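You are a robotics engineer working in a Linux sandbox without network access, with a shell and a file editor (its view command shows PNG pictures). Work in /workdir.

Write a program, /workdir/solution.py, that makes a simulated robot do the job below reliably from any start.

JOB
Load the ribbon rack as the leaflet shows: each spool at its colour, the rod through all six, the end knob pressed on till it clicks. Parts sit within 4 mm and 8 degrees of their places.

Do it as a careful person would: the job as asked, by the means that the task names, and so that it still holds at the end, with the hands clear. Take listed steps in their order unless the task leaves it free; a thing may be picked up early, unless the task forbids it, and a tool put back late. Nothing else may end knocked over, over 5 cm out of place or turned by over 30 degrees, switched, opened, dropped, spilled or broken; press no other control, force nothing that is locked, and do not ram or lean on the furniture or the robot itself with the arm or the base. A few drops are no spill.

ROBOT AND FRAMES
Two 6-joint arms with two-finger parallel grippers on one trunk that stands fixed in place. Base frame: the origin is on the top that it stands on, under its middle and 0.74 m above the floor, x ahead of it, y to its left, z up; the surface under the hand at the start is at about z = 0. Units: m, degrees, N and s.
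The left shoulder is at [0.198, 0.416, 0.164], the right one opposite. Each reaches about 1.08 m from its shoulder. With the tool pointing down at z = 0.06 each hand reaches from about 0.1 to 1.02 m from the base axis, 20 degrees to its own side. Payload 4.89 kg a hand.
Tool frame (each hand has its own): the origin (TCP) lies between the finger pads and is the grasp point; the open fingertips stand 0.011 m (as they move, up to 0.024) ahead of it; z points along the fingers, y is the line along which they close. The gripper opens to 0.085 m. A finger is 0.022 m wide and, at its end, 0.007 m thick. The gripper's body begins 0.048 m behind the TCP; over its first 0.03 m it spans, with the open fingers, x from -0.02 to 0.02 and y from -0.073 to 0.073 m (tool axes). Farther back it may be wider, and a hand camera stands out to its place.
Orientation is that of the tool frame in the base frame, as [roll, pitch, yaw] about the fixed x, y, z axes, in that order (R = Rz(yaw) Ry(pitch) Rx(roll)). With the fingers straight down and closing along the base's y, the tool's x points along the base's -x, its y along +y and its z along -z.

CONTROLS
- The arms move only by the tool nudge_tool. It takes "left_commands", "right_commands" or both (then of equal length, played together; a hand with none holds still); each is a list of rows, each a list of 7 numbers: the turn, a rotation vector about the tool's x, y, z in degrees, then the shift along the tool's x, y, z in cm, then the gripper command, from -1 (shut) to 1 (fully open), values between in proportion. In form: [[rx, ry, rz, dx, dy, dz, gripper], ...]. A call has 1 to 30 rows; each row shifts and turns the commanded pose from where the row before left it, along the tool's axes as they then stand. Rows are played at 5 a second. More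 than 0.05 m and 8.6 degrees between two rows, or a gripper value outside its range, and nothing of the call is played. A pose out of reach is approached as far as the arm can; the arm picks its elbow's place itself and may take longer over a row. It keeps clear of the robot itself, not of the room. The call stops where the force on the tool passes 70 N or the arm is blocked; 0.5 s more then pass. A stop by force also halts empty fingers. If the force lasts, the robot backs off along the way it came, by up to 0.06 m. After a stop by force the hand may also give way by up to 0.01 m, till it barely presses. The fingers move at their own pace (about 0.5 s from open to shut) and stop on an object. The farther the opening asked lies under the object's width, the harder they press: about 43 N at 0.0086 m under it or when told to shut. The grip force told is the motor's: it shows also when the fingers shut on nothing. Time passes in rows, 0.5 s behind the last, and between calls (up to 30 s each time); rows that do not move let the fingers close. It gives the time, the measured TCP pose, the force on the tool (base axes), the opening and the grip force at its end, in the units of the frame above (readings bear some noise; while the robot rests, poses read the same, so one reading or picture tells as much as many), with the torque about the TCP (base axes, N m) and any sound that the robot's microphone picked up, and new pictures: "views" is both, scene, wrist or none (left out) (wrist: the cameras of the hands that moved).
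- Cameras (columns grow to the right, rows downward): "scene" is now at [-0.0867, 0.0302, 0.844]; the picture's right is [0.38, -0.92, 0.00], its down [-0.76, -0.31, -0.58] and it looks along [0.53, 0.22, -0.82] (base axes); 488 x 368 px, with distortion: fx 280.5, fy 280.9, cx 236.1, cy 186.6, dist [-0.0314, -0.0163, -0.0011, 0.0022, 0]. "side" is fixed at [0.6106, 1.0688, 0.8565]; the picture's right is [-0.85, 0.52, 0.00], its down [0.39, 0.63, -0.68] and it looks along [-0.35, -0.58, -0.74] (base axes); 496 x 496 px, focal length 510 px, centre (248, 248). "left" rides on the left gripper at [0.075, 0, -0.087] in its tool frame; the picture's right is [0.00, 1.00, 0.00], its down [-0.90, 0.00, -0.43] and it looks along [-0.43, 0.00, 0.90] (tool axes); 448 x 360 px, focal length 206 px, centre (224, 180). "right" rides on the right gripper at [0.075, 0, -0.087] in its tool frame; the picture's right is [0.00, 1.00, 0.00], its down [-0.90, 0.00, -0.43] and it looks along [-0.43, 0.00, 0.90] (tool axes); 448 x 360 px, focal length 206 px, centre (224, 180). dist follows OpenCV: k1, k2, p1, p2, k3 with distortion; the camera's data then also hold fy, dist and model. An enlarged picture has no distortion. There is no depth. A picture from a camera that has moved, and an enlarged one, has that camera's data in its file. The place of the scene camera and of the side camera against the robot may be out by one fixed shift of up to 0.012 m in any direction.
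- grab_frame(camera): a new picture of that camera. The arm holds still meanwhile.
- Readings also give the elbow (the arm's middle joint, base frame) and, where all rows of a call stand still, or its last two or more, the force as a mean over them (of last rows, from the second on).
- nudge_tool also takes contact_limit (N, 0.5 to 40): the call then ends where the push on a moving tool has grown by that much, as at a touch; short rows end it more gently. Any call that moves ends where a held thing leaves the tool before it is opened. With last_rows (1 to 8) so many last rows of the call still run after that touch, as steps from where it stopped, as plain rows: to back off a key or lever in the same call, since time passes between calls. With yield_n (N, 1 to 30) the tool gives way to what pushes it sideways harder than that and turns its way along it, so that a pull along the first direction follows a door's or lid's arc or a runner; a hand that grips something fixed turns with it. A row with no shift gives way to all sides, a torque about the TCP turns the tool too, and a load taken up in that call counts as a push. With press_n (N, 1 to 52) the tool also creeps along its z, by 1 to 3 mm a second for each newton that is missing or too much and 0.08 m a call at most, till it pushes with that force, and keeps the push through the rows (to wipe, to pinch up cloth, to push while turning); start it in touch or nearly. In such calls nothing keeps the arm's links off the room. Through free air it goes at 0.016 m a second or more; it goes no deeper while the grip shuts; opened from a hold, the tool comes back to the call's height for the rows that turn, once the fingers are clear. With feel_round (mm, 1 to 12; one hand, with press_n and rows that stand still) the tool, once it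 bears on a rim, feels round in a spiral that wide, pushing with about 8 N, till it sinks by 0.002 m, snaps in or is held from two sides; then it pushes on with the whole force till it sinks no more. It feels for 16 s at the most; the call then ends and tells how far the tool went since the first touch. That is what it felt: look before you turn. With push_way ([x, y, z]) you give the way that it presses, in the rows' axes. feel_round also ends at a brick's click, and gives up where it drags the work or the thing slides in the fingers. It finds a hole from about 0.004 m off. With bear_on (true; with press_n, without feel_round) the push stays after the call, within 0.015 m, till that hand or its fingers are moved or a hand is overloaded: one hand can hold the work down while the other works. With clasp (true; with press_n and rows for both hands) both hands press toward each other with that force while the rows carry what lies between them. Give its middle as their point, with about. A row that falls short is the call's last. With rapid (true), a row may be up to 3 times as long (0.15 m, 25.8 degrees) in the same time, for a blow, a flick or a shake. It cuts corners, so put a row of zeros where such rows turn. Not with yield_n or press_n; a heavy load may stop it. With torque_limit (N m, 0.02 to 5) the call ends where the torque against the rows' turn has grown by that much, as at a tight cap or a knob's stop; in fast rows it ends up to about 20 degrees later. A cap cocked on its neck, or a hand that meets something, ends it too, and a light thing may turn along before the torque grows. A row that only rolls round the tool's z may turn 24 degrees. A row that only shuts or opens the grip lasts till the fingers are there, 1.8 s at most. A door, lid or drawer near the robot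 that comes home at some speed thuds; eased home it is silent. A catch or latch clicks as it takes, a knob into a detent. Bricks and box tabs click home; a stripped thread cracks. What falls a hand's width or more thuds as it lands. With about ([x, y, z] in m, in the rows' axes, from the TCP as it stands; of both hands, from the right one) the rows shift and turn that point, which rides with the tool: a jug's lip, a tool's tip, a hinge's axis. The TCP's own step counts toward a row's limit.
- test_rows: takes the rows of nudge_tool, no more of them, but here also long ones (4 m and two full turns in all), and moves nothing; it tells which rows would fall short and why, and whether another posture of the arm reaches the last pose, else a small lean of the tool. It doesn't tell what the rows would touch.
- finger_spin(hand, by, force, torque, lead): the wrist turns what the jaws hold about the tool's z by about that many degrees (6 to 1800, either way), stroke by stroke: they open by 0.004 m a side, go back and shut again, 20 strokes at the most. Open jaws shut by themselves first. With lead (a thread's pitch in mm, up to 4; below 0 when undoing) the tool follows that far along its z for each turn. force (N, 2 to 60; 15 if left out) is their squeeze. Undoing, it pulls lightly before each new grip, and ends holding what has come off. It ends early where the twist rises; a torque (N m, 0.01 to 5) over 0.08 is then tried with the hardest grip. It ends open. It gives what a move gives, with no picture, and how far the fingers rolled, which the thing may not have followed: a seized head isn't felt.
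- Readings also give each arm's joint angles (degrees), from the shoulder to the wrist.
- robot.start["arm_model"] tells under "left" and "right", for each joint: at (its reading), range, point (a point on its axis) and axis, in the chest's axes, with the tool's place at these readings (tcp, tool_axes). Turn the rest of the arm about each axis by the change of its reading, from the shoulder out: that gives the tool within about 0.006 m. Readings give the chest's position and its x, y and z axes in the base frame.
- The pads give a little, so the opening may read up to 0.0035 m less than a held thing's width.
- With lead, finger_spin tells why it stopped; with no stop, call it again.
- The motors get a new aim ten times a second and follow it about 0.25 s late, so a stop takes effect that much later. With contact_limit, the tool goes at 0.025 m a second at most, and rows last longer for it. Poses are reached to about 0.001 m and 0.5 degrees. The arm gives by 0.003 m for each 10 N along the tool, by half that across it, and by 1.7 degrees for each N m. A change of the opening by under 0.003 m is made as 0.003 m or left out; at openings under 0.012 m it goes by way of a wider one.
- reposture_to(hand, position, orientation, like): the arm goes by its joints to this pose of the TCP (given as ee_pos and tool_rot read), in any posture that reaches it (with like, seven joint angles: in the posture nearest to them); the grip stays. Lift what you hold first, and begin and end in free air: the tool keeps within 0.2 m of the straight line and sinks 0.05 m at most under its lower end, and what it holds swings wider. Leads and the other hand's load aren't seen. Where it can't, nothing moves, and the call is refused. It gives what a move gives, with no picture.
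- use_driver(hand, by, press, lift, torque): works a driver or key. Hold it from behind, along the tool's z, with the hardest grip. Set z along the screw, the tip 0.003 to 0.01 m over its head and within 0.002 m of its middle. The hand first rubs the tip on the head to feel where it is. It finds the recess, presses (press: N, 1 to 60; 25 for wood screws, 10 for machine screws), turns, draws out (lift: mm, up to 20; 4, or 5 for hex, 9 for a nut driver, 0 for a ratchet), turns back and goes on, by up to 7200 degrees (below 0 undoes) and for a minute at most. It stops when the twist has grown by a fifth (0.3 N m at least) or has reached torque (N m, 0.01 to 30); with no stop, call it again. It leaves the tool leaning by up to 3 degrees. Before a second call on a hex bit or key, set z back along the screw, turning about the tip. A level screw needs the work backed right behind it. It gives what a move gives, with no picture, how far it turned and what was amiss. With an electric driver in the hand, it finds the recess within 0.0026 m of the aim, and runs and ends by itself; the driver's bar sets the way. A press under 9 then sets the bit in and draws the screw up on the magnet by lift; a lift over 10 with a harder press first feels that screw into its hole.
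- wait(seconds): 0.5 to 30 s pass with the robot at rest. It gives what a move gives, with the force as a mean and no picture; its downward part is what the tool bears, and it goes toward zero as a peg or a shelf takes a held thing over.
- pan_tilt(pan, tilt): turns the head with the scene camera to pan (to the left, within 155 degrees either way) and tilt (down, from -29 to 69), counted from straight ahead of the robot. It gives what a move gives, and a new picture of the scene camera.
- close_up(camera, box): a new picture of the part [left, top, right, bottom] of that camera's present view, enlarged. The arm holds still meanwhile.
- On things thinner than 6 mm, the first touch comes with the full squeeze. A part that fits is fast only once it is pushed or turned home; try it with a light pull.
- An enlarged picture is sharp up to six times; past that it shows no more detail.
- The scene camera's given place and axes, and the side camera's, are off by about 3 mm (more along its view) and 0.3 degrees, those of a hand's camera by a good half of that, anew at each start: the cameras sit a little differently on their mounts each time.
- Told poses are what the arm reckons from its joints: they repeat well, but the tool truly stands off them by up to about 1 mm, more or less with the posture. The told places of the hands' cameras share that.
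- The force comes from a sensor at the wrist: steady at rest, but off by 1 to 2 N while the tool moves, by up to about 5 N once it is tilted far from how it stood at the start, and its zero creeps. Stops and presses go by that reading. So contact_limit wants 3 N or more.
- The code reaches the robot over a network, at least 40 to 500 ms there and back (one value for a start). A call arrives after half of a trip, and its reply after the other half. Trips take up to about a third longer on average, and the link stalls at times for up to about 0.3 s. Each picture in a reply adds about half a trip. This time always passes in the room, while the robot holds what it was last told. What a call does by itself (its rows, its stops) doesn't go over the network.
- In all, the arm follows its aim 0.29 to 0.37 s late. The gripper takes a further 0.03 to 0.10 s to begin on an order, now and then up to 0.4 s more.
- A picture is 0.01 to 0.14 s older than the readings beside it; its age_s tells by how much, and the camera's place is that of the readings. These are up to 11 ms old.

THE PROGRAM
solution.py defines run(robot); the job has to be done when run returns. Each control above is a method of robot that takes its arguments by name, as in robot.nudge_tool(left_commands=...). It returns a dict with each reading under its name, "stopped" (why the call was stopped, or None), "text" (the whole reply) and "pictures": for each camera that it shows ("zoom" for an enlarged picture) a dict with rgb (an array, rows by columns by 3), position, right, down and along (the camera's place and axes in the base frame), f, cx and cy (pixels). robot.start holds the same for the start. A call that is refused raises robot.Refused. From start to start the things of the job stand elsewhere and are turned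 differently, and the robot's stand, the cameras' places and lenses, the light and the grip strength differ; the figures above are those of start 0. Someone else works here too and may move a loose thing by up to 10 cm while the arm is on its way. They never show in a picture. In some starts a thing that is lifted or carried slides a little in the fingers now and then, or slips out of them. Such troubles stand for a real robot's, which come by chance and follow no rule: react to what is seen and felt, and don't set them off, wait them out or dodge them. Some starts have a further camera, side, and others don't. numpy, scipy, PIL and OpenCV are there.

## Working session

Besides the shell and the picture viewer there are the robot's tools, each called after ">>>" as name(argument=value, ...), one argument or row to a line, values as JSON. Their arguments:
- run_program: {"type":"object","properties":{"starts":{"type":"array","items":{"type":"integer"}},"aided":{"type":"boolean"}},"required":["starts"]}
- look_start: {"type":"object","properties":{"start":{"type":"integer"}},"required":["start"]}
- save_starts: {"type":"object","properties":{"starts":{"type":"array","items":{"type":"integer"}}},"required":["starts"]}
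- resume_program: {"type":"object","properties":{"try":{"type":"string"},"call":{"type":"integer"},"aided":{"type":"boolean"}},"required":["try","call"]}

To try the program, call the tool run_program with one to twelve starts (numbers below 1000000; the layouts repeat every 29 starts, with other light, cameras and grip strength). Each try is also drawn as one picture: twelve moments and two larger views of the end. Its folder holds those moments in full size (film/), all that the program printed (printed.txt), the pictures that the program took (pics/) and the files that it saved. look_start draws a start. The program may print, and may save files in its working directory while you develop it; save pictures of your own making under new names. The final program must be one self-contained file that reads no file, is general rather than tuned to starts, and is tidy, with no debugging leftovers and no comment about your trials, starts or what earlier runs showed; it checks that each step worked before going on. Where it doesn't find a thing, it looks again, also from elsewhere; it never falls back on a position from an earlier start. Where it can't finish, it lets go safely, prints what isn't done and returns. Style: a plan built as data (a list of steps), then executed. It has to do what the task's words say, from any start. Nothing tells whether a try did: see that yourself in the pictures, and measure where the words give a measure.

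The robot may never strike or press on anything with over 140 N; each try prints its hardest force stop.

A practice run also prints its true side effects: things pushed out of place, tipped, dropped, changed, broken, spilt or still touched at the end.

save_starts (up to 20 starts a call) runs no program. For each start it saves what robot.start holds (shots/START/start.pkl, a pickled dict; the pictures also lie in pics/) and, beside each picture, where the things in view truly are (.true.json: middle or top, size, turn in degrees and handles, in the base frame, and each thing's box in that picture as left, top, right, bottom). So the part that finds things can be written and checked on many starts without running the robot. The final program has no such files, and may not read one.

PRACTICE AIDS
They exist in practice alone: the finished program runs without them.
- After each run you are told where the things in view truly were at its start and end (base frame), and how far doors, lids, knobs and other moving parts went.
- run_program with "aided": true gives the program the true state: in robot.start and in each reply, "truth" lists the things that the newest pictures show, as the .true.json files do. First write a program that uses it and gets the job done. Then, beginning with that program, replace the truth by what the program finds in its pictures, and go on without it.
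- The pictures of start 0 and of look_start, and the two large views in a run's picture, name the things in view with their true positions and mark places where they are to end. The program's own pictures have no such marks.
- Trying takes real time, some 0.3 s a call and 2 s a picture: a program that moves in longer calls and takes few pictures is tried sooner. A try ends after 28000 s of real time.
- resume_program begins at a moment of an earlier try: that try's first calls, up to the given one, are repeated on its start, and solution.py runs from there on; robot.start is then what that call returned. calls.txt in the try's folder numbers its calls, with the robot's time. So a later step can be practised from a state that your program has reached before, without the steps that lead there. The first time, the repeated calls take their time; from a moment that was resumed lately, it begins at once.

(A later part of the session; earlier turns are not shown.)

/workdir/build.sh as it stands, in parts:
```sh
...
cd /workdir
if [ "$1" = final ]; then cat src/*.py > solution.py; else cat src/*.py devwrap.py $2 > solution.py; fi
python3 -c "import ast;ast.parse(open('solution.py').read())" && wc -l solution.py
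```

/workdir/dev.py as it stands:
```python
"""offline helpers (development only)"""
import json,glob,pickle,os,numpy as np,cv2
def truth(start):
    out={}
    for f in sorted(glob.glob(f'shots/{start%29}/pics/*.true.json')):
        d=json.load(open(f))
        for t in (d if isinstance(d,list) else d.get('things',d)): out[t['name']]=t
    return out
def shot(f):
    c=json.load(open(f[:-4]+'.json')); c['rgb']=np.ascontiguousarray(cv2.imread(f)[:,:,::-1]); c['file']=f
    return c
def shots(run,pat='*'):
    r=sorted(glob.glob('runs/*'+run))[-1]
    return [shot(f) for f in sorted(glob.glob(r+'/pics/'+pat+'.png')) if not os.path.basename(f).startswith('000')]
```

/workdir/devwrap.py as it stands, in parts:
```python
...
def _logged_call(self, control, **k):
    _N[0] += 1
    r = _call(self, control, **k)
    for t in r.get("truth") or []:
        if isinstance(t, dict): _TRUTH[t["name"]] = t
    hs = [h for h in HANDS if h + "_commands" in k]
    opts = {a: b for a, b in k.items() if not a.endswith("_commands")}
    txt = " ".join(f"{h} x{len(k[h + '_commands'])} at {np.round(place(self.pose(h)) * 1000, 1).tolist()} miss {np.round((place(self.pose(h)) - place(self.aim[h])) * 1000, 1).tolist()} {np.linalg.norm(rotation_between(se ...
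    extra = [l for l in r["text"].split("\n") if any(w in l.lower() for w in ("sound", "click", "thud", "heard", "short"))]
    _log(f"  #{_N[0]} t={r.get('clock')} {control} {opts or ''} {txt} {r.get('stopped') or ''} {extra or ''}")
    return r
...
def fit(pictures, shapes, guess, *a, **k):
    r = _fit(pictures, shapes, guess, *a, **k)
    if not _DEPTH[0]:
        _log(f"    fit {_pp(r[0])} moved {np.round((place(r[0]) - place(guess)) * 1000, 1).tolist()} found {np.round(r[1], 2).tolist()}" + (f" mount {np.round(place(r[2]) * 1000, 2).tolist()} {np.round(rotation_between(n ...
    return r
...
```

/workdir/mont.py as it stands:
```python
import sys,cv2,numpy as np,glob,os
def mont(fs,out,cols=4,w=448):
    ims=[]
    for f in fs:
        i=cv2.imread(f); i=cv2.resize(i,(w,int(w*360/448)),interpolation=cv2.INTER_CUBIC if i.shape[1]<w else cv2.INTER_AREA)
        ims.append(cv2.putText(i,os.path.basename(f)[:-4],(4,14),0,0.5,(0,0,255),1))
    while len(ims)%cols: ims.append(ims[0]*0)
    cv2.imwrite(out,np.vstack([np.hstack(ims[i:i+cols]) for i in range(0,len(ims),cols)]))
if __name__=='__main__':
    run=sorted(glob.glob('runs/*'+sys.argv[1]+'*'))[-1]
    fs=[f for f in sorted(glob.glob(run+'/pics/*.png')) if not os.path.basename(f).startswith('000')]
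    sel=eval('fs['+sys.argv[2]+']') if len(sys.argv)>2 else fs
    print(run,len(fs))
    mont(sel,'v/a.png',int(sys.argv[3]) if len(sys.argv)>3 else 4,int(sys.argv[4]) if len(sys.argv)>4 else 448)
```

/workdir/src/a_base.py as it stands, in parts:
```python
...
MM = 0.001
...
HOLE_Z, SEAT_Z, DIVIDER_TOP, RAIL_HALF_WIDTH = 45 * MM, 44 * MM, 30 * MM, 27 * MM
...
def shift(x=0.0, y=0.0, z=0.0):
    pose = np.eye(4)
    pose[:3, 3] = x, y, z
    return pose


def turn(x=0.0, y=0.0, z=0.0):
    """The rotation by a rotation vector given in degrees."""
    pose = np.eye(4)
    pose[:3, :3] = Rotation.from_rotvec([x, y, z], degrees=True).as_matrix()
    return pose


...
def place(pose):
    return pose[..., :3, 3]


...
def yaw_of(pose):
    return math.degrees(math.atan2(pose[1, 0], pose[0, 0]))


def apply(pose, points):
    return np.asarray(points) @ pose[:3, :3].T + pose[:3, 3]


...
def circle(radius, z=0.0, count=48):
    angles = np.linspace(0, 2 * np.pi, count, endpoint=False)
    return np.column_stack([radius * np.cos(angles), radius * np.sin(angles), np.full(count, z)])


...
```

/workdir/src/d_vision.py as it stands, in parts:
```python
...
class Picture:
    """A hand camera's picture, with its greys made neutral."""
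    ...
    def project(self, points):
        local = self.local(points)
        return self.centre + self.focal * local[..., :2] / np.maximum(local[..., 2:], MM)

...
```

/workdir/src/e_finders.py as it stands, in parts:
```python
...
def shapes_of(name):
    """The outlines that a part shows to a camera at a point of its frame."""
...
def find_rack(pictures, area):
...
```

```bash
cd /workdir && cat runs/010_start3/printed.txt; cut -c1-210 runs/010_start3/log.txt | sed -n 1,150p
```

```text
== find the board (call 0, cpu 0)
  #1 t=1.2 nudge_tool  left x2 at [350.7, 892.5, 400.4] miss [0.0, 0.2, 0.4] 0.00deg F [0.1, -0.5, -0.4] w 85.1 right x2 at [384.4, 53.7, 399.8] miss [0.1, 0.1, -0.2] 0.10deg F [-0.2, -0.4, -0.2] w 85.1  
  #2 t=4.9 nudge_tool  right x14 at [299.9, -350.4, 399.2] miss [-0.1, -0.4, -0.8] 0.17deg F [-0.3, 0.2, 0.4] w 85.1  
  #3 t=None grab_frame {'camera': 'right'}   
  #4 t=10.1 nudge_tool  left x20 at [299.8, 350.4, 400.3] miss [-0.2, 0.4, 0.3] 0.10deg F [-0.7, 0.1, -0.6] w 85.1  
  #5 t=None grab_frame {'camera': 'left'}   
== check the left camera (call 5, cpu 1)
  #6 t=12.7 nudge_tool  left x6 at [334.4, 145.8, 353.1] miss [-0.3, 0.3, -0.1] 0.14deg F [-0.6, -0.5, -0.5] w 85.1  
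  #7 t=None close_up {'camera': 'left', 'box': [56, 0, 365, 248]}   
  #8 t=16.1 nudge_tool  left x11 at [335.0, 534.7, 353.2] miss [0.3, 0.2, 0.0] 0.24deg F [-0.2, -0.9, -0.6] w 85.1  
  #9 t=None close_up {'camera': 'left', 'box': [82, 0, 390, 248]}   
    locate rack: [329.6, 370.3, 9.0] z[0.0, 0.0, 1.0] yaw -18.4 ERR [1.8, -0.9, 0.0] true yaw -19.0 tilt 0
  #10 t=18.9 nudge_tool  left x7 at [337.5, 338.2, 187.6] miss [-0.4, -0.1, -0.2] 0.22deg F [-0.1, 0.6, -0.2] w 85.1  
  #11 t=None close_up {'camera': 'left', 'box': [143, 48, 316, 187]}   
    locate rack: [329.8, 372.4, 9.0] z[0.0, 0.0, 1.0] yaw -18.5 ERR [2.1, 1.2, 0.0] true yaw -19.0 tilt 0
  #12 t=24.4 nudge_tool  left x21 at [297.0, 313.6, 167.4] miss [-0.4, 0.1, -0.8] 0.20deg F [-0.1, 0.1, -0.4] w 85.1  
  #13 t=None close_up {'camera': 'left', 'box': [145, 55, 311, 189]}   
  #14 t=28.2 nudge_tool  left x13 at [335.6, 313.4, 167.2] miss [0.0, -0.1, -1.0] 0.22deg F [-0.5, 0.2, -0.2] w 85.1  
  #15 t=None close_up {'camera': 'left', 'box': [108, 26, 323, 199]}   
  #16 t=32.3 nudge_tool  left x14 at [335.4, 352.3, 167.7] miss [-0.2, 0.6, -0.5] 0.17deg F [-0.4, -0.5, 0.3] w 85.1  
  #17 t=None close_up {'camera': 'left', 'box': [145, 55, 311, 188]}   
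  #18 t=35.9 nudge_tool  left x12 at [297.4, 351.8, 166.8] miss [-0.0, 0.1, -1.4] 0.33deg F [0.3, -0.4, -0.3] w 85.1  
  #19 t=None close_up {'camera': 'left', 'box': [109, 26, 325, 199]}   
    fit [328.7, 372.7, 9.1] z[0.0, 0.0, 1.0] yaw -18.5 moved [-1.1, 0.3, 0.1] found [1.0, 1.0, 1.0, 1.0, 1.0, 1.0, 1.0, 1.0, 1.0, 1.0, 1.0, 1.0, 1.0, 1.0, 1.0, 1.0, 1.0, 1.0, 1.0, 1.0, 1.0, 1.0, 1.0, 1.0] mount
== check the right camera (call 19, cpu 1)
  #20 t=39.2 nudge_tool  left x10 at [551.2, 286.4, 359.5] miss [-0.5, 0.3, -1.4] 0.27deg F [-0.9, -0.1, 0.1] w 85.1  
  #21 t=45.3 nudge_tool  right x26 at [308.5, 297.5, 186.1] miss [-0.6, -0.2, 0.4] 0.36deg F [-0.2, 0.3, 0.9] w 85.1  
  #22 t=None close_up {'camera': 'right', 'box': [137, 62, 297, 191]}   
    locate rack: [327.1, 374.0, 9.0] z[0.0, 0.0, 1.0] yaw -18.3 ERR [-0.6, 2.8, 0.0] true yaw -19.0 tilt 0
  #23 t=50.6 nudge_tool  right x20 at [295.2, 314.4, 168.6] miss [0.4, -0.6, 0.4] 0.30deg F [-0.2, -0.6, 0.7] w 85.1  
  #24 t=None close_up {'camera': 'right', 'box': [146, 57, 310, 189]}   
  #25 t=57.9 nudge_tool  right x30 at [326.4, 314.1, 168.9] miss [-0.2, -0.9, 0.7] 0.17deg F [-0.5, -0.1, 0.5] w 85.1  
  #26 t=60.0 nudge_tool  right x6 at [332.5, 314.7, 168.8] miss [-0.5, -0.3, 0.6] 0.14deg F [-0.4, 0.0, 0.5] w 85.1  
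  #27 t=None close_up {'camera': 'right', 'box': [110, 28, 323, 199]}   
  #28 t=63.8 nudge_tool  right x13 at [286.6, 306.4, 166.9] miss [-0.3, -0.7, 1.2] 0.21deg F [-0.2, 0.4, 0.6] w 85.1  
  #29 t=None close_up {'camera': 'right', 'box': [149, 53, 315, 186]}   
  #30 t=65.8 nudge_tool  left x4 at [569.2, 418.2, 359.9] miss [-0.4, 0.3, -1.0] 0.43deg F [-0.1, 0.1, 0.0] w 85.1  
  #31 t=69.3 nudge_tool  right x13 at [340.8, 306.6, 166.0] miss [-0.1, -0.5, 0.3] 0.00deg F [-1.3, 1.1, 0.9] w 85.1  
  #32 t=None close_up {'camera': 'right', 'box': [116, 30, 303, 180]}   
    fit [327.3, 373.3, 9.9] z[0.0, 0.0, 1.0] yaw -18.3 moved [0.2, -0.7, 0.9] found [1.0, 1.0, 1.0, 1.0, 1.0, 1.0, 1.0, 0.4399999976158142, 1.0, 1.0, 1.0, 1.0, 1.0, 1.0, 1.0, 1.0, 1.0, 1.0, 1.0, 1.0, 1.0, 1.0, 
== find the parts (call 32, cpu 2)
  #33 t=74.2 nudge_tool  right x18 at [551.6, -286.9, 361.2] miss [-0.1, -1.0, 0.3] 0.10deg F [-0.6, 0.7, 0.3] w 85.1  
  #34 t=78.2 nudge_tool  left x16 at [334.5, 134.5, 352.3] miss [-0.2, -0.0, -0.9] 0.25deg F [-0.1, 0.0, -0.5] w 85.1  
  #35 t=None close_up {'camera': 'left', 'box': [80, 0, 389, 248]}   
  #36 t=81.6 nudge_tool  left x11 at [334.6, 535.3, 351.8] miss [-0.1, 0.8, -1.4] 0.14deg F [-0.1, -0.6, -0.2] w 85.1  
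  #37 t=None close_up {'camera': 'left', 'box': [80, 0, 390, 249]}   
    locate rack: [328.8, 371.5, 9.0] z[0.0, 0.0, 1.0] yaw -18.5 ERR [1.0, 0.3, 0.0] true yaw -19.0 tilt 0
    locate rod: [458.7, 261.9, 29.5] z[0.002, 1.0, 0.0] yaw 89.9 ERR [0.5, -0.6, -0.5] true yaw 180.0 tilt 90
    locate knob: [437.3, 613.7, 20.0] z[0.0, -0.0, -1.0] yaw 0.0 ERR [0.3, -0.3, 0.0] true yaw -21.0 tilt 0
    locate red: [219.7, 35.3, 21.9] z[-0.046, -0.063, -0.997] yaw -0.1 ERR [-0.3, -0.7, -0.1] true yaw 105.0 tilt 0
    locate orange: [399.1, 535.2, 21.7] z[0.025, -0.014, -1.0] yaw 0.0 ERR [1.1, 0.2, -0.3] true yaw -147.0 tilt 0
    locate yellow: [275.0, 231.5, 22.1] z[-0.01, 0.021, -1.0] yaw 0.0 ERR [-0.0, 0.5, 0.1] true yaw 107.0 tilt 0
    locate green: [202.4, 641.1, 13.3] z[0.178, -0.011, -0.984] yaw 0.1 ERR [-0.6, 2.1, -6.7] true yaw -148.0 tilt 16
    locate blue: [412.1, 688.5, 21.9] z[0.02, 0.006, -1.0] yaw -0.0 ERR [1.1, 0.5, -0.1] true yaw 73.0 tilt 0
    locate purple: [294.9, 546.5, 22.3] z[0.013, 0.022, -1.0] yaw -0.0 ERR [0.9, 0.5, 0.3] true yaw 171.0 tilt 0
== stand the rack where both ends can be reached (call 37, cpu 3)
  #38 t=85.2 nudge_tool  left x9 at [344.4, 342.8, 147.9] miss [-0.2, 0.5, -0.7] 0.28deg F [-0.6, 0.0, 0.8] w 85.1  
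  #39 t=None close_up {'camera': 'left', 'box': [129, 30, 335, 196]}   
    locate rack: [328.6, 372.7, 9.0] z[0.0, 0.0, 1.0] yaw -18.5 ERR [0.9, 1.4, 0.0] true yaw -19.0 tilt 0
  #40 t=88.0 nudge_tool  left x1 at [344.3, 343.0, 147.9] miss [-0.3, 0.7, -0.7] 0.37deg F [-0.5, 0.5, 0.6] w 76.5  
  #41 t=90.0 nudge_tool  left x6 at [328.3, 373.3, 127.5] miss [-0.3, 0.6, -0.3] 0.07deg F [-0.3, -0.8, -0.2] w 76.5  
  #42 t=None close_up {'camera': 'left', 'box': [55, 47, 295, 240]}   
    locate rack: [329.3, 372.4, 9.0] z[0.0, 0.0, 1.0] yaw -18.5 ERR [1.5, 1.1, -0.0] true yaw -19.0 tilt 0
  #43 t=92.5 nudge_tool {'contact_limit': 5.0} left x6 at [329.0, 373.4, 101.4] miss [-0.3, 1.0, -1.4] 0.08deg F [-0.1, 0.2, -0.2] w 76.5  
  #44 t=95.8 nudge_tool {'contact_limit': 5.0} left x12 at [329.4, 373.1, 41.8] miss [0.1, 0.7, -1.0] 0.08deg F [-0.6, -0.2, 0.2] w 76.5  
  #45 t=96.8 nudge_tool {'contact_limit': 5.0} left x1 at [329.7, 372.2, 42.7] miss [0.5, 0.4, -0.8] 0.08deg F [-0.2, 0.0, -0.1] w 76.5  
  #46 t=98.8 nudge_tool  left x1 at [329.5, 372.3, 42.4] miss [0.3, 0.5, -1.1] 0.13deg F [-1.5, -0.3, 2.0] w 54.1  
  #47 t=100.0 nudge_tool  left x1 at [328.7, 372.0, 62.8] miss [-0.5, 0.2, -0.7] 0.13deg F [-0.5, -0.6, -3.1] w 54.1  
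  #48 t=104.1 nudge_tool  left x14 at [399.3, 370.5, 62.1] miss [0.3, 0.5, -0.7] 0.33deg F [-0.5, 0.0, -1.8] w 54.1  
  #49 t=105.5 nudge_tool {'contact_limit': 5.0} left x3 at [399.3, 370.6, 48.0] miss [0.3, 0.6, -0.8] 0.32deg F [-0.1, -0.3, -2.1] w 54.1  
  #50 t=107.3 nudge_tool {'contact_limit': 4.0} left x6 at [398.9, 370.5, 42.6] miss [-0.1, 0.5, 4.8] 0.32deg F [-0.5, -0.5, -2.5] w 54.1 stopped in row 6 (left hand): the force on the tool changed by as much a
  #51 t=108.6 nudge_tool  left x1 at [398.9, 370.5, 42.7] miss [0.0, 0.0, 0.1] 0.00deg F [-0.4, -0.1, -0.1] w 76.8  
  #52 t=110.1 nudge_tool  left x3 at [398.8, 370.3, 57.5] miss [-0.1, -0.2, -0.1] 0.00deg F [-0.5, 0.5, -0.6] w 76.8  
  #53 t=111.8 nudge_tool  left x4 at [398.9, 370.3, 127.3] miss [0.0, -0.2, -0.3] 0.10deg F [-0.7, 0.1, -0.8] w 76.8  
  #54 t=113.1 nudge_tool  left x2 at [362.0, 340.3, 148.3] miss [-0.3, 0.3, -0.4] 0.45deg F [-0.3, 0.4, -0.5] w 76.8  
  #55 t=None close_up {'camera': 'left', 'box': [105, 10, 350, 207]}   
    locate rack: [399.6, 372.9, 9.0] z[0.0, 0.0, 1.0] yaw -89.7 ERR [1.1, 0.9, 0.0] true yaw -90.0 tilt 0
== put the red spool at its dot (call 55, cpu 5)
  #56 t=119.1 nudge_tool  left x16 at [228.6, 39.1, 116.3] miss [-1.4, 1.0, -0.9] 0.46deg F [-0.6, 0.6, 2.8] w 76.8  
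  #57 t=None close_up {'camera': 'left', 'box': [156, 207, 289, 314]}   
    locate red: [220.9, 37.1, 22.5] z[-0.005, -0.003, -1.0] yaw -0.0 ERR [0.9, 1.1, 0.5] true yaw 105.0 tilt 0
  #58 t=121.3 nudge_tool {'contact_limit': 5.0} left x5 at [229.2, 40.0, 92.7] miss [-1.5, 0.8, -0.7] 0.16deg F [0.5, 0.1, 2.7] w 76.8  
  #59 t=124.5 nudge_tool {'contact_limit': 5.0} left x12 at [229.6, 40.4, 33.4] miss [-1.1, 1.2, 0.0] 0.26deg F [-0.8, 0.0, 3.1] w 76.8  
  #60 t=125.6 nudge_tool {'contact_limit': 5.0} left x1 at [229.9, 39.2, 33.5] miss [-1.6, 0.9, 0.1] 0.29deg F [-0.7, 0.5, 2.4] w 76.8  
  #61 t=126.7 nudge_tool {'contact_limit': 5.0} left x1 at [230.8, 39.7, 33.4] miss [-1.3, 1.4, 0.1] 0.21deg F [-0.6, 0.4, 2.6] w 76.8  
  #62 t=128.8 nudge_tool  left x1 at [231.5, 39.0, 33.5] miss [-0.6, 0.7, 0.2] 0.16deg F [-0.2, 0.5, 2.4] w 56.0  
  #63 t=130.1 nudge_tool  left x2 at [231.0, 39.4, 68.0] miss [-1.1, 1.1, -0.3] 0.16deg F [0.0, -0.1, 2.1] w 56.0  
  #64 t=134.2 nudge_tool  left x16 at [288.4, 65.2, 67.7] miss [-1.1, 0.7, 0.7] 0.49deg F [0.4, -0.5, -0.6] w 55.7  
  #65 t=135.7 nudge_tool {'contact_limit': 5.0} left x3 at [288.3, 65.1, 53.3] miss [-1.2, 0.6, 0.3] 0.46deg F [0.8, -0.6, -1.1] w 55.7  
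  #66 t=137.2 nudge_tool {'contact_limit': 4.0} left x6 at [288.1, 65.2, 49.6] miss [-1.4, 0.7, 7.6] 0.52deg F [0.8, -0.3, 0.1] w 55.7 stopped in row 4 (left hand): the force on the tool changed by as much as w
  #67 t=138.7 nudge_tool  left x1 at [288.0, 65.2, 49.6] miss [-0.1, 0.0, 0.0] 0.00deg F [0.6, -0.3, -0.4] w 76.8  
  #68 t=140.1 nudge_tool  left x3 at [288.4, 65.5, 64.8] miss [0.3, 0.3, 0.2] 0.10deg F [0.9, 0.2, -1.1] w 76.8  
  #69 t=141.8 nudge_tool  left x4 at [288.4, 65.5, 134.9] miss [0.3, 0.3, 0.3] 0.09deg F [0.7, 0.2, -1.2] w 76.8  
  #70 t=143.7 nudge_tool  left x5 at [298.0, 70.9, 132.3] miss [0.4, -0.0, 0.5] 0.21deg F [-0.9, -0.8, 0.1] w 76.8  
  #71 t=None close_up {'camera': 'left', 'box': [167, 126, 276, 214]}   
    locate red: [297.5, 73.7, 37.0] z[0.867, 0.498, 0.0] yaw 29.9 ERR [0.5, 0.7, 0.0] true yaw 120.0 tilt 90
  #72 t=146.2 nudge_tool {'contact_limit': 5.0} left x6 at [298.2, 73.1, 105.3] miss [0.7, -0.6, 0.4] 0.22deg F [-0.3, -0.4, -0.1] w 76.8  
  #73 t=149.4 nudge_tool {'contact_limit': 5.0} left x12 at [298.6, 73.3, 45.4] miss [1.1, -0.4, 0.5] 0.22deg F [0.1, -0.2, -0.6] w 76.8  
  #74 t=150.5 nudge_tool {'contact_limit': 5.0} left x1 at [297.4, 73.0, 45.3] miss [0.7, -0.9, 0.7] 0.22deg F [-0.1, -0.2, -0.1] w 76.8  
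  #75 t=152.8 nudge_tool  left x1 at [297.2, 73.9, 45.2] miss [0.5, -0.0, 0.6] 0.25deg F [-0.8, 0.0, -0.2] w 55.2  
  #76 t=153.9 nudge_tool  left x1 at [297.2, 74.3, 64.3] miss [0.5, 0.4, -0.3] 0.22deg F [-0.3, -0.7, -1.6] w 55.2  
  #77 t=157.8 nudge_tool  left x15 at [399.1, 453.7, 132.6] miss [-0.2, 0.3, -0.3] 0.20deg F [0.2, -1.3, -1.0] w 54.7  
  #78 t=None close_up {'camera': 'left', 'box': [59, 40, 376, 294]}   
    fit [399.3, 453.9, 129.5] z[-0.006, 1.0, 0.026] yaw -6.6 moved [-0.1, 0.1, 5.1] found [0.6600000262260437, 1.0, 1.0]
    fit [399.3, 372.3, 9.0] z[0.0, 0.0, 1.0] yaw -89.7 moved [-0.3, -0.6, 0.0] found [1.0, 1.0, 1.0, 0.8999999761581421]
  #79 t=159.8 nudge_tool {'contact_limit': 5.0} left x4 at [398.8, 451.1, 115.8] miss [0.1, -0.1, -0.3] 0.25deg F [-0.4, -0.4, -0.2] w 54.7  
  #80 t=162.6 nudge_tool {'contact_limit': 4.0} left x9 at [398.5, 450.9, 74.5] miss [-0.2, -0.3, -0.6] 0.25deg F [-0.1, -0.9, -0.5] w 54.7  
  #81 t=163.6 nudge_tool {'contact_limit': 5.0} left x1 at [398.1, 451.9, 74.6] miss [-0.8, -0.5, -0.9] 0.25deg F [-0.2, -0.6, -0.8] w 54.7  
  #82 t=164.7 nudge_tool {'contact_limit': 5.0} left x1 at [398.9, 452.5, 75.3] miss [-0.4, -0.5, -0.6] 0.25deg F [-0.1, -0.7, -0.3] w 54.7  
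  #83 t=165.7 nudge_tool {'contact_limit': 5.0} left x1 at [398.9, 452.5, 75.3] miss [-0.3, -0.6, -0.4] 0.25deg F [-0.6, -0.8, -0.2] w 54.7  
  #84 t=168.7 nudge_tool {'contact_limit': 4.0} left x10 at [398.9, 452.9, 53.7] miss [-0.3, -0.2, 2.0] 0.25deg F [-0.4, -0.4, 0.2] w 54.7 stopped in row 10 (left hand): the force on the tool changed by as much
  #85 t=169.9 nudge_tool  left x1 at [398.9, 452.8, 53.7] miss [0.0, -0.1, 0.0] 0.00deg F [0.1, -0.5, -0.1] w 68.0  
  #86 t=171.4 nudge_tool  left x3 at [398.6, 452.8, 83.4] miss [-0.3, -0.1, -0.3] 0.00deg F [-0.1, -0.6, -0.8] w 68.0  
  #87 t=172.9 nudge_tool  left x3 at [398.9, 452.8, 133.8] miss [0.0, -0.1, 0.1] 0.00deg F [0.0, -0.5, -1.4] w 68.0  
== put the orange spool at its dot (call 87, cpu 6)
  #88 t=174.6 nudge_tool  left x1 at [398.9, 452.8, 133.7] miss [0.0, -0.1, 0.0] 0.00deg F [-0.2, -0.8, -1.3] w 76.0  
  #89 t=176.9 nudge_tool  left x7 at [400.7, 542.2, 119.2] miss [-0.1, 0.8, 0.2] 0.25deg F [1.4, -0.6, -1.5] w 76.0  
  #90 t=None close_up {'camera': 'left', 'box': [160, 188, 289, 291]}   
    locate orange: [399.0, 536.1, 23.0] z[0.002, 0.004, -1.0] yaw -0.0 ERR [1.0, 1.1, 1.0] true yaw -147.0 tilt 0
  #91 t=179.1 nudge_tool {'contact_limit': 5.0} left x5 at [400.7, 542.8, 95.2] miss [-0.2, 0.7, -0.2] 0.19deg F [1.0, -1.1, -0.7] w 76.0  
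  #92 t=182.4 nudge_tool {'contact_limit': 5.0} left x12 at [400.3, 541.9, 35.3] miss [-0.6, -0.2, -0.1] 0.19deg F [1.1, -0.3, -1.0] w 76.0  
  #93 t=184.7 nudge_tool  left x1 at [400.6, 542.2, 35.7] miss [-0.3, 0.1, 0.3] 0.40deg F [1.5, 0.0, -0.3] w 56.0  
  #94 t=185.9 nudge_tool  left x2 at [400.5, 542.0, 70.0] miss [-0.4, -0.1, -0.4] 0.24deg F [1.1, -0.3, -2.0] w 56.0  
  #95 t=191.7 nudge_tool  left x24 at [333.4, 99.3, 63.0] miss [0.6, 0.0, -0.3] 0.14deg F [0.3, 0.3, 0.8] w 56.0  
  #96 t=193.2 nudge_tool {'contact_limit': 5.0} left x3 at [333.5, 99.2, 48.7] miss [0.7, -0.1, -0.6] 0.10deg F [0.0, -0.1, 0.8] w 56.0  
  #97 t=194.9 nudge_tool {'contact_limit': 4.0} left x6 at [333.3, 99.4, 44.7] miss [0.5, 0.1, 6.4] 0.14deg F [1.0, -0.1, 2.1] w 56.0 stopped in row 5 (left hand): the force on the tool changed by as much as wa
  #98 t=196.1 nudge_tool  left x1 at [333.3, 99.4, 44.6] miss [0.0, 0.0, -0.1] 0.00deg F [0.9, -0.3, 1.3] w 76.0  
  #99 t=197.6 nudge_tool  left x3 at [333.0, 99.5, 59.8] miss [-0.3, 0.1, 0.1] 0.10deg F [0.7, 0.6, 0.4] w 76.0  
  #100 t=199.3 nudge_tool  left x4 at [332.9, 99.5, 130.2] miss [-0.4, 0.1, 0.5] 0.10deg F [0.4, 0.3, 0.7] w 76.0  
  #101 t=201.6 nudge_tool  left x7 at [340.0, 109.5, 131.7] miss [0.1, -0.7, 0.3] 0.12deg F [-1.0, -0.6, -0.9] w 76.0  
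  #102 t=None close_up {'camera': 'left', 'box': [165, 127, 275, 214]}   
    locate orange: [342.5, 110.6, 37.0] z[0.495, 0.869, 0.0] yaw 60.3 ERR [0.5, 0.6, 0.0] true yaw 150.0 tilt 90
  #103 t=203.9 nudge_tool {'contact_limit': 5.0} left x6 at [342.3, 110.3, 104.5] miss [-0.2, -0.3, -0.4] 0.38deg F [0.4, -0.2, 0.1] w 76.0  
  #104 t=207.2 nudge_tool {'contact_limit': 5.0} left x12 at [342.5, 110.1, 44.8] miss [-0.0, -0.5, -0.1] 0.37deg F [-0.5, -0.8, -0.5] w 76.0  
  #105 t=209.1 nudge_tool  left x1 at [342.5, 110.1, 44.9] miss [-0.0, -0.5, -0.0] 0.20deg F [-0.5, -0.4, 0.1] w 55.2  
  #106 t=210.2 nudge_tool  left x1 at [342.1, 110.4, 64.5] miss [-0.4, -0.2, -0.4] 0.20deg F [-0.3, -0.2, -0.8] w 55.2  
  #107 t=213.6 nudge_tool  left x12 at [398.8, 420.6, 132.1] miss [-0.3, -0.0, -0.8] 0.27deg F [0.0, -0.9, -0.8] w 55.2  
  #108 t=None close_up {'camera': 'left', 'box': [60, 40, 377, 295]}   
    fit [399.3, 420.8, 123.8] z[-0.007, 1.0, -0.008] yaw 0.6 moved [0.7, -0.2, -0.4] found [0.8399999737739563, 1.0, 1.0]
    fit [399.5, 372.5, 9.0] z[0.0, 0.0, 1.0] yaw -89.8 moved [0.2, 0.1, 0.0] found [0.7799999713897705, 1.0, 1.0, 1.0, 1.0]
  #109 t=215.4 nudge_tool {'contact_limit': 5.0} left x3 at [398.6, 420.6, 120.1] miss [-0.2, 0.1, -1.2] 0.55deg F [0.0, -0.7, -0.6] w 55.2  
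  #110 t=218.0 nudge_tool {'contact_limit': 4.0} left x9 at [398.6, 420.8, 78.8] miss [-0.2, 0.3, -1.5] 0.55deg F [-0.5, 0.1, 0.0] w 55.2  
  #111 t=219.1 nudge_tool {'contact_limit': 5.0} left x1 at [398.7, 420.8, 79.7] miss [-0.3, 0.5, -1.7] 0.55deg F [-0.3, -0.2, -0.8] w 55.2  
  #112 t=220.2 nudge_tool {'contact_limit': 5.0} left x1 at [398.6, 420.8, 79.7] miss [-0.4, 0.7, -2.1] 0.55deg F [-0.2, -0.3, -0.6] w 55.2  
  #113 t=221.2 nudge_tool {'contact_limit': 5.0} left x1 at [398.7, 419.9, 80.5] miss [-0.5, -0.0, -1.7] 0.55deg F [0.4, -0.1, -1.4] w 55.2  
  #114 t=224.2 nudge_tool {'contact_limit': 4.0} left x10 at [398.9, 420.5, 58.9] miss [-0.3, 0.6, 0.7] 0.55deg F [-0.9, -0.5, 0.7] w 55.2 stopped in row 10 (left hand): the force on the tool changed by as much
  #115 t=225.6 nudge_tool  left x1 at [398.9, 420.5, 58.8] miss [0.0, 0.0, -0.1] 0.00deg F [-0.1, -0.2, 0.2] w 68.0  
  #116 t=227.2 nudge_tool  left x4 at [398.7, 420.3, 88.6] miss [-0.2, -0.2, -0.3] 0.00deg F [-0.4, -0.4, -0.5] w 68.5  
  #117 t=228.7 nudge_tool  left x3 at [398.7, 420.3, 138.6] miss [-0.2, -0.2, -0.3] 0.00deg F [0.4, 0.0, -0.5] w 68.5  
== put the yellow spool at its dot (call 117, cpu 7)
```

View /workdir/runs/010_start3/film.png

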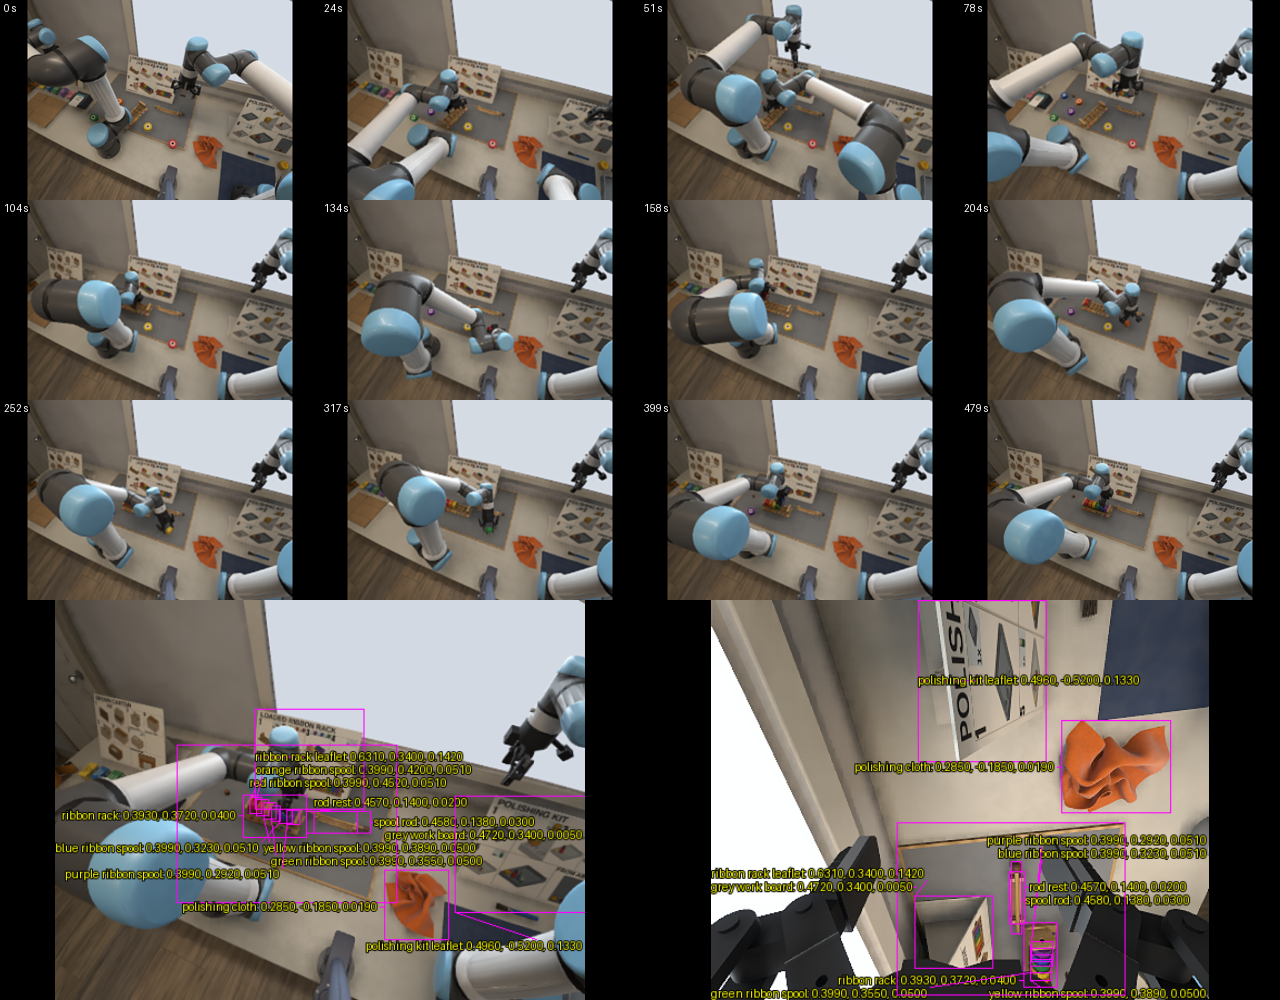

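```bash
cd /workdir && python3 - <<'EOF'
s=open('devwrap.py').read()
s=s.replace("np.round(r[1], 2).tolist()","[round(float(v), 2) for v in r[1]] if len(r[1]) < 9 else round(float(np.mean(r[1])), 2)")
s=s.replace("{r.get('stopped') or ''}","{('STOP ' + r['stopped'].replace('the force on the tool changed by as much as was asked', 'touch')) if r.get('stopped') else ''}")
s=s.replace("{control} {opts or ''}","{'' if control == 'nudge_tool' else control} {str(opts).replace('contact_limit', 'cl') if opts else ''}")
open('devwrap.py','w').write(s)
EOF
grep -E "==|fit|locate|stopped|TROUBLE" runs/010_start3/log.txt | sed -n '47,200p' | sed 's/nudge_tool//; s/(left hand).*//; s/\([0-9]\.[0-9][0-9]\)[0-9]*/\1/g' | cut -c1-170; grep mount runs/010_start3/log.txt | sed 's/.*mount/mount/'; python3 mont.py 010_start3 "-9:" 3 448
```

```text
    locate green: [203.8, 639.9, 20.1] z[0.26, -0.00, -0.96] yaw 0.0 ERR [0.8, 0.9, 0.1] true yaw -148.0 tilt 16
  #164 t=320.6  {'contact_limit': 4.0} left x6 at [296.9, 85.7, 49.1] miss [-1.6, 0.2, 7.1] 0.21deg F [-0.1, -0.1, 1.4] w 55.7 stopped in row 4 
    locate green: [290.9, 78.0, 37.0] z[0.86, 0.50, 0.0] yaw 30.3 ERR [0.9, 1.0, 0.0] true yaw 120.0 tilt 90
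    fit [401.5, 355.4, 124.2] z[0.00, -1.0, 0.00] yaw 179.7 moved [0.8, -0.7, -0.5] found [0.81, 1.0, 1.0]
    fit [399.4, 372.7, 9.0] z[0.0, 0.0, 1.0] yaw -89.8 moved [-0.1, -0.2, 0.0] found [1.0, 1.0, 1.0, 1.0, 1.0, 0.0]
  #181 t=349.8  {'contact_limit': 4.0} left x10 at [398.3, 356.9, 59.0] miss [1.1, -0.3, 2.2] 0.28deg F [0.9, -0.4, 0.4] w 55.7 stopped in row 10 
== put the blue spool at its dot (call 184, cpu 10)
    locate blue: [412.1, 688.6, 23.1] z[0.00, 0.00, -1.0] yaw -0.0 ERR [1.1, 0.6, 1.1] true yaw 73.0 tilt 0
  #196 t=379.0  {'contact_limit': 4.0} left x6 at [299.1, 87.5, 43.7] miss [-0.6, 1.3, 5.4] 0.36deg F [0.3, -0.4, 2.4] w 55.7 stopped in row 5 
    locate blue: [286.6, 84.9, 37.0] z[0.87, 0.49, 0.0] yaw 29.4 ERR [0.6, 0.9, 0.0] true yaw -61.0 tilt 90
    fit [401.2, 323.8, 124.3] z[-0.00, -1.0, -0.00] yaw -0.1 moved [1.5, -0.6, -0.4] found [0.83, 1.0, 1.0]
    fit [399.6, 372.8, 9.0] z[0.0, 0.0, 1.0] yaw -89.8 moved [0.2, 0.1, 0.0] found [1.0, 1.0, 1.0, 1.0, 0.93]
  #213 t=409.4  {'contact_limit': 4.0} left x10 at [399.3, 324.7, 58.4] miss [1.5, -1.0, 1.8] 0.36deg F [-0.5, 0.0, 0.4] w 55.7 stopped in row 10 
== put the purple spool at its dot (call 216, cpu 11)
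    locate purple: [295.2, 547.0, 22.7] z[-0.00, -0.01, -1.0] yaw -0.0 ERR [1.2, 1.0, 0.7] true yaw 171.0 tilt 0
  #227 t=439.1  {'contact_limit': 4.0} left x6 at [332.1, 640.6, 48.3] miss [-2.4, 0.1, 6.3] 0.35deg F [-0.1, 0.8, 2.7] w 56.0 stopped in row 5 
    locate purple: [329.2, 652.6, 37.0] z[-0.50, 0.86, 0.0] yaw 120.5 ERR [1.2, 0.6, 0.0] true yaw -149.0 tilt 90
    fit [400.7, 292.2, 123.7] z[0.00, -1.0, -0.00] yaw -179.4 moved [0.5, 1.0, -0.4] found [0.85, 1.0, 1.0]
    fit [399.3, 373.1, 9.0] z[0.0, 0.0, 1.0] yaw -89.8 moved [-0.3, 0.4, 0.0] found [1.0, 1.0, 1.0, 1.0]
  #245 t=474.2  {'contact_limit': 4.0} left x10 at [399.1, 292.1, 59.4] miss [0.4, -0.8, 2.5] 0.12deg F [0.6, 0.0, 0.2] w 55.2 stopped in row 10 
mount [0.29, -1.31, 1.6] [0.01, 0.06, 0.03]
mount [-0.35, -0.67, 1.42] [-0.07, -0.02, 0.0]
runs/010_start3 38
```

View /workdir/v/a.png

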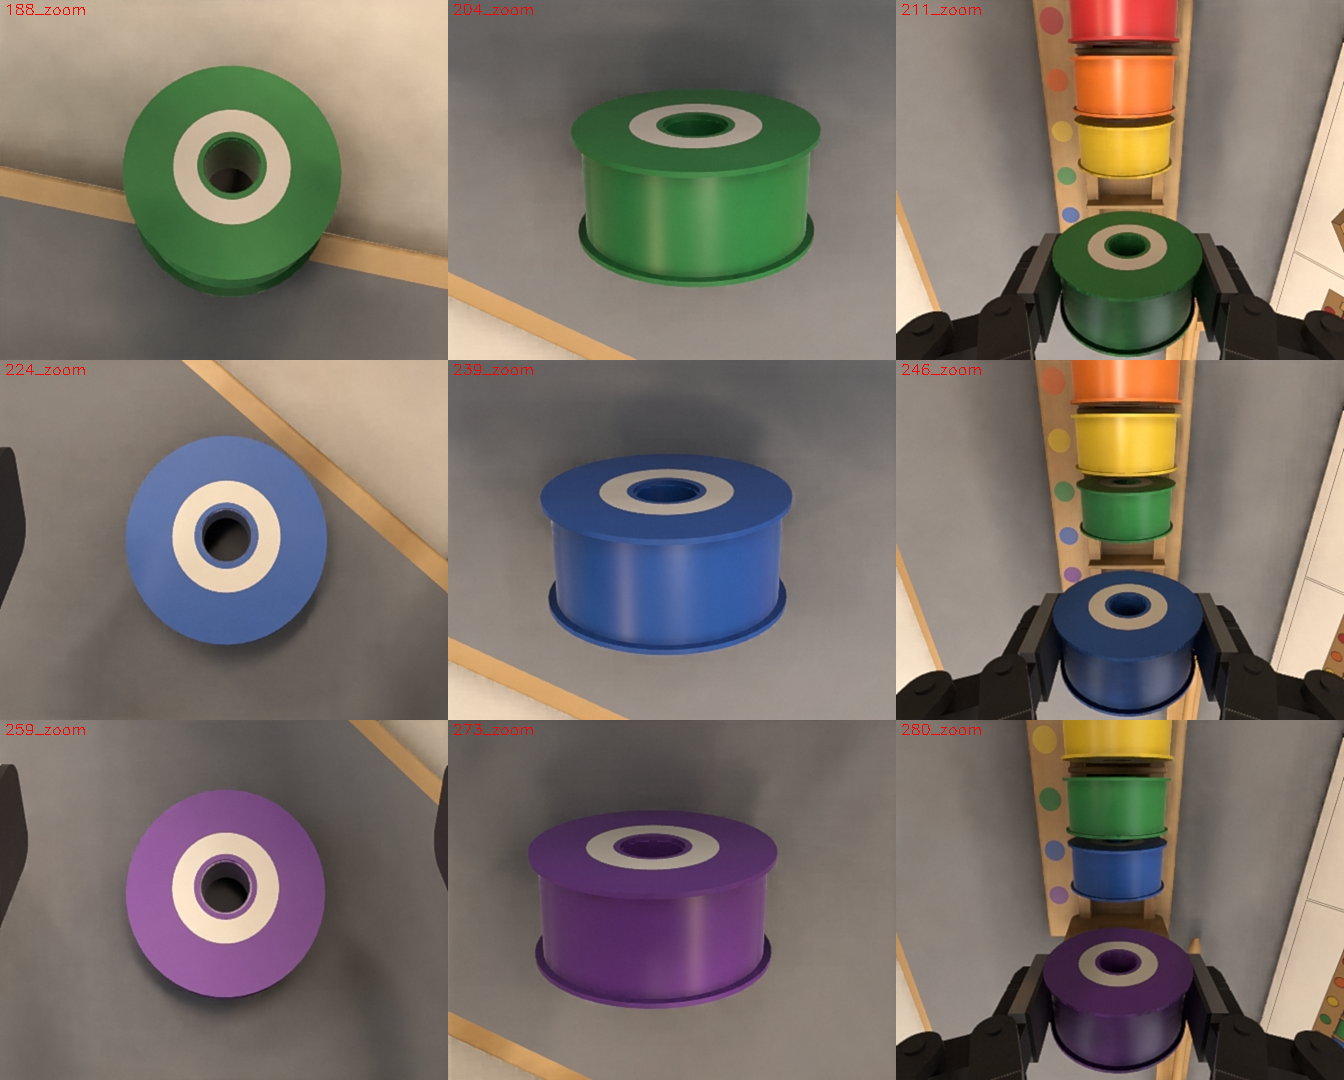

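```bash
cd /workdir && cat > c4.py <<'EOF'
from dev import *
for f in ('a_base','d_vision','e_finders'): exec(open(f'src/{f}.py').read())
S={int(os.path.basename(c['file'])[:3]):c for c in shots('005_start24','*zoom')}
P=[Picture(S[n],np.eye(4)) for n in (5,6,7,8,11,12,13,17,18,19)]
R=find_rack(P[:1],((0.2,0.5),(-0.1,0.3)))
R,found,M=fit(P,shapes_of('rack'),R,(0.01,0.01,0.001,0,0,3),6*MM,mount_freedom=(2*MM,)*3+(0.2,)*3)
print(place(R),yaw_of(R),place(M),np.round(found,1))
ims=[]
for n,x in ((17,-107),(18,95),(6,95),(13,-95)):
    p=Picture(S[n],M); im=cv2.resize(S[n]['rgb'],None,fx=3,fy=3,interpolation=cv2.INTER_CUBIC)
    c=R@shift(x*MM,0,HOLE_Z)@turn(y=90)
    for pts,col in ((apply(c,circle(5.4*MM,0,24)),(255,0,0)),(apply(R,[(x*MM,y*MM,0.062) for y in range(-24,25,4)]),(0,255,0))):
        for u,v in (p.project(pts)+0.5)*3-0.5: cv2.circle(im,(round(u),round(v)),2,col,-1)
    u,v=((p.project(place(c))+0.5)*3).astype(int); im=cv2.copyMakeBorder(im,200,200,200,200,0)
    ims.append(im[v:v+400,u:u+400])
cv2.imwrite('v/a.png',np.hstack(ims)[:,:,::-1])
EOF
python3 c4.py
```

```text
[0.34009411 0.0678727  0.0098288 ] -91.39904921053336 [-0.00049823  0.00037672  0.00050106] [1.  1.  1.  1.  1.  1.  1.  1.  1.  1.  1.  1.  1.  1.  0.4 1.  1.  1.
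 1.  1.  1.  1.  1.  0.7 0.8 0.8 0.5 1.  1.  0.3 1.  1.  1.  1. ]
```

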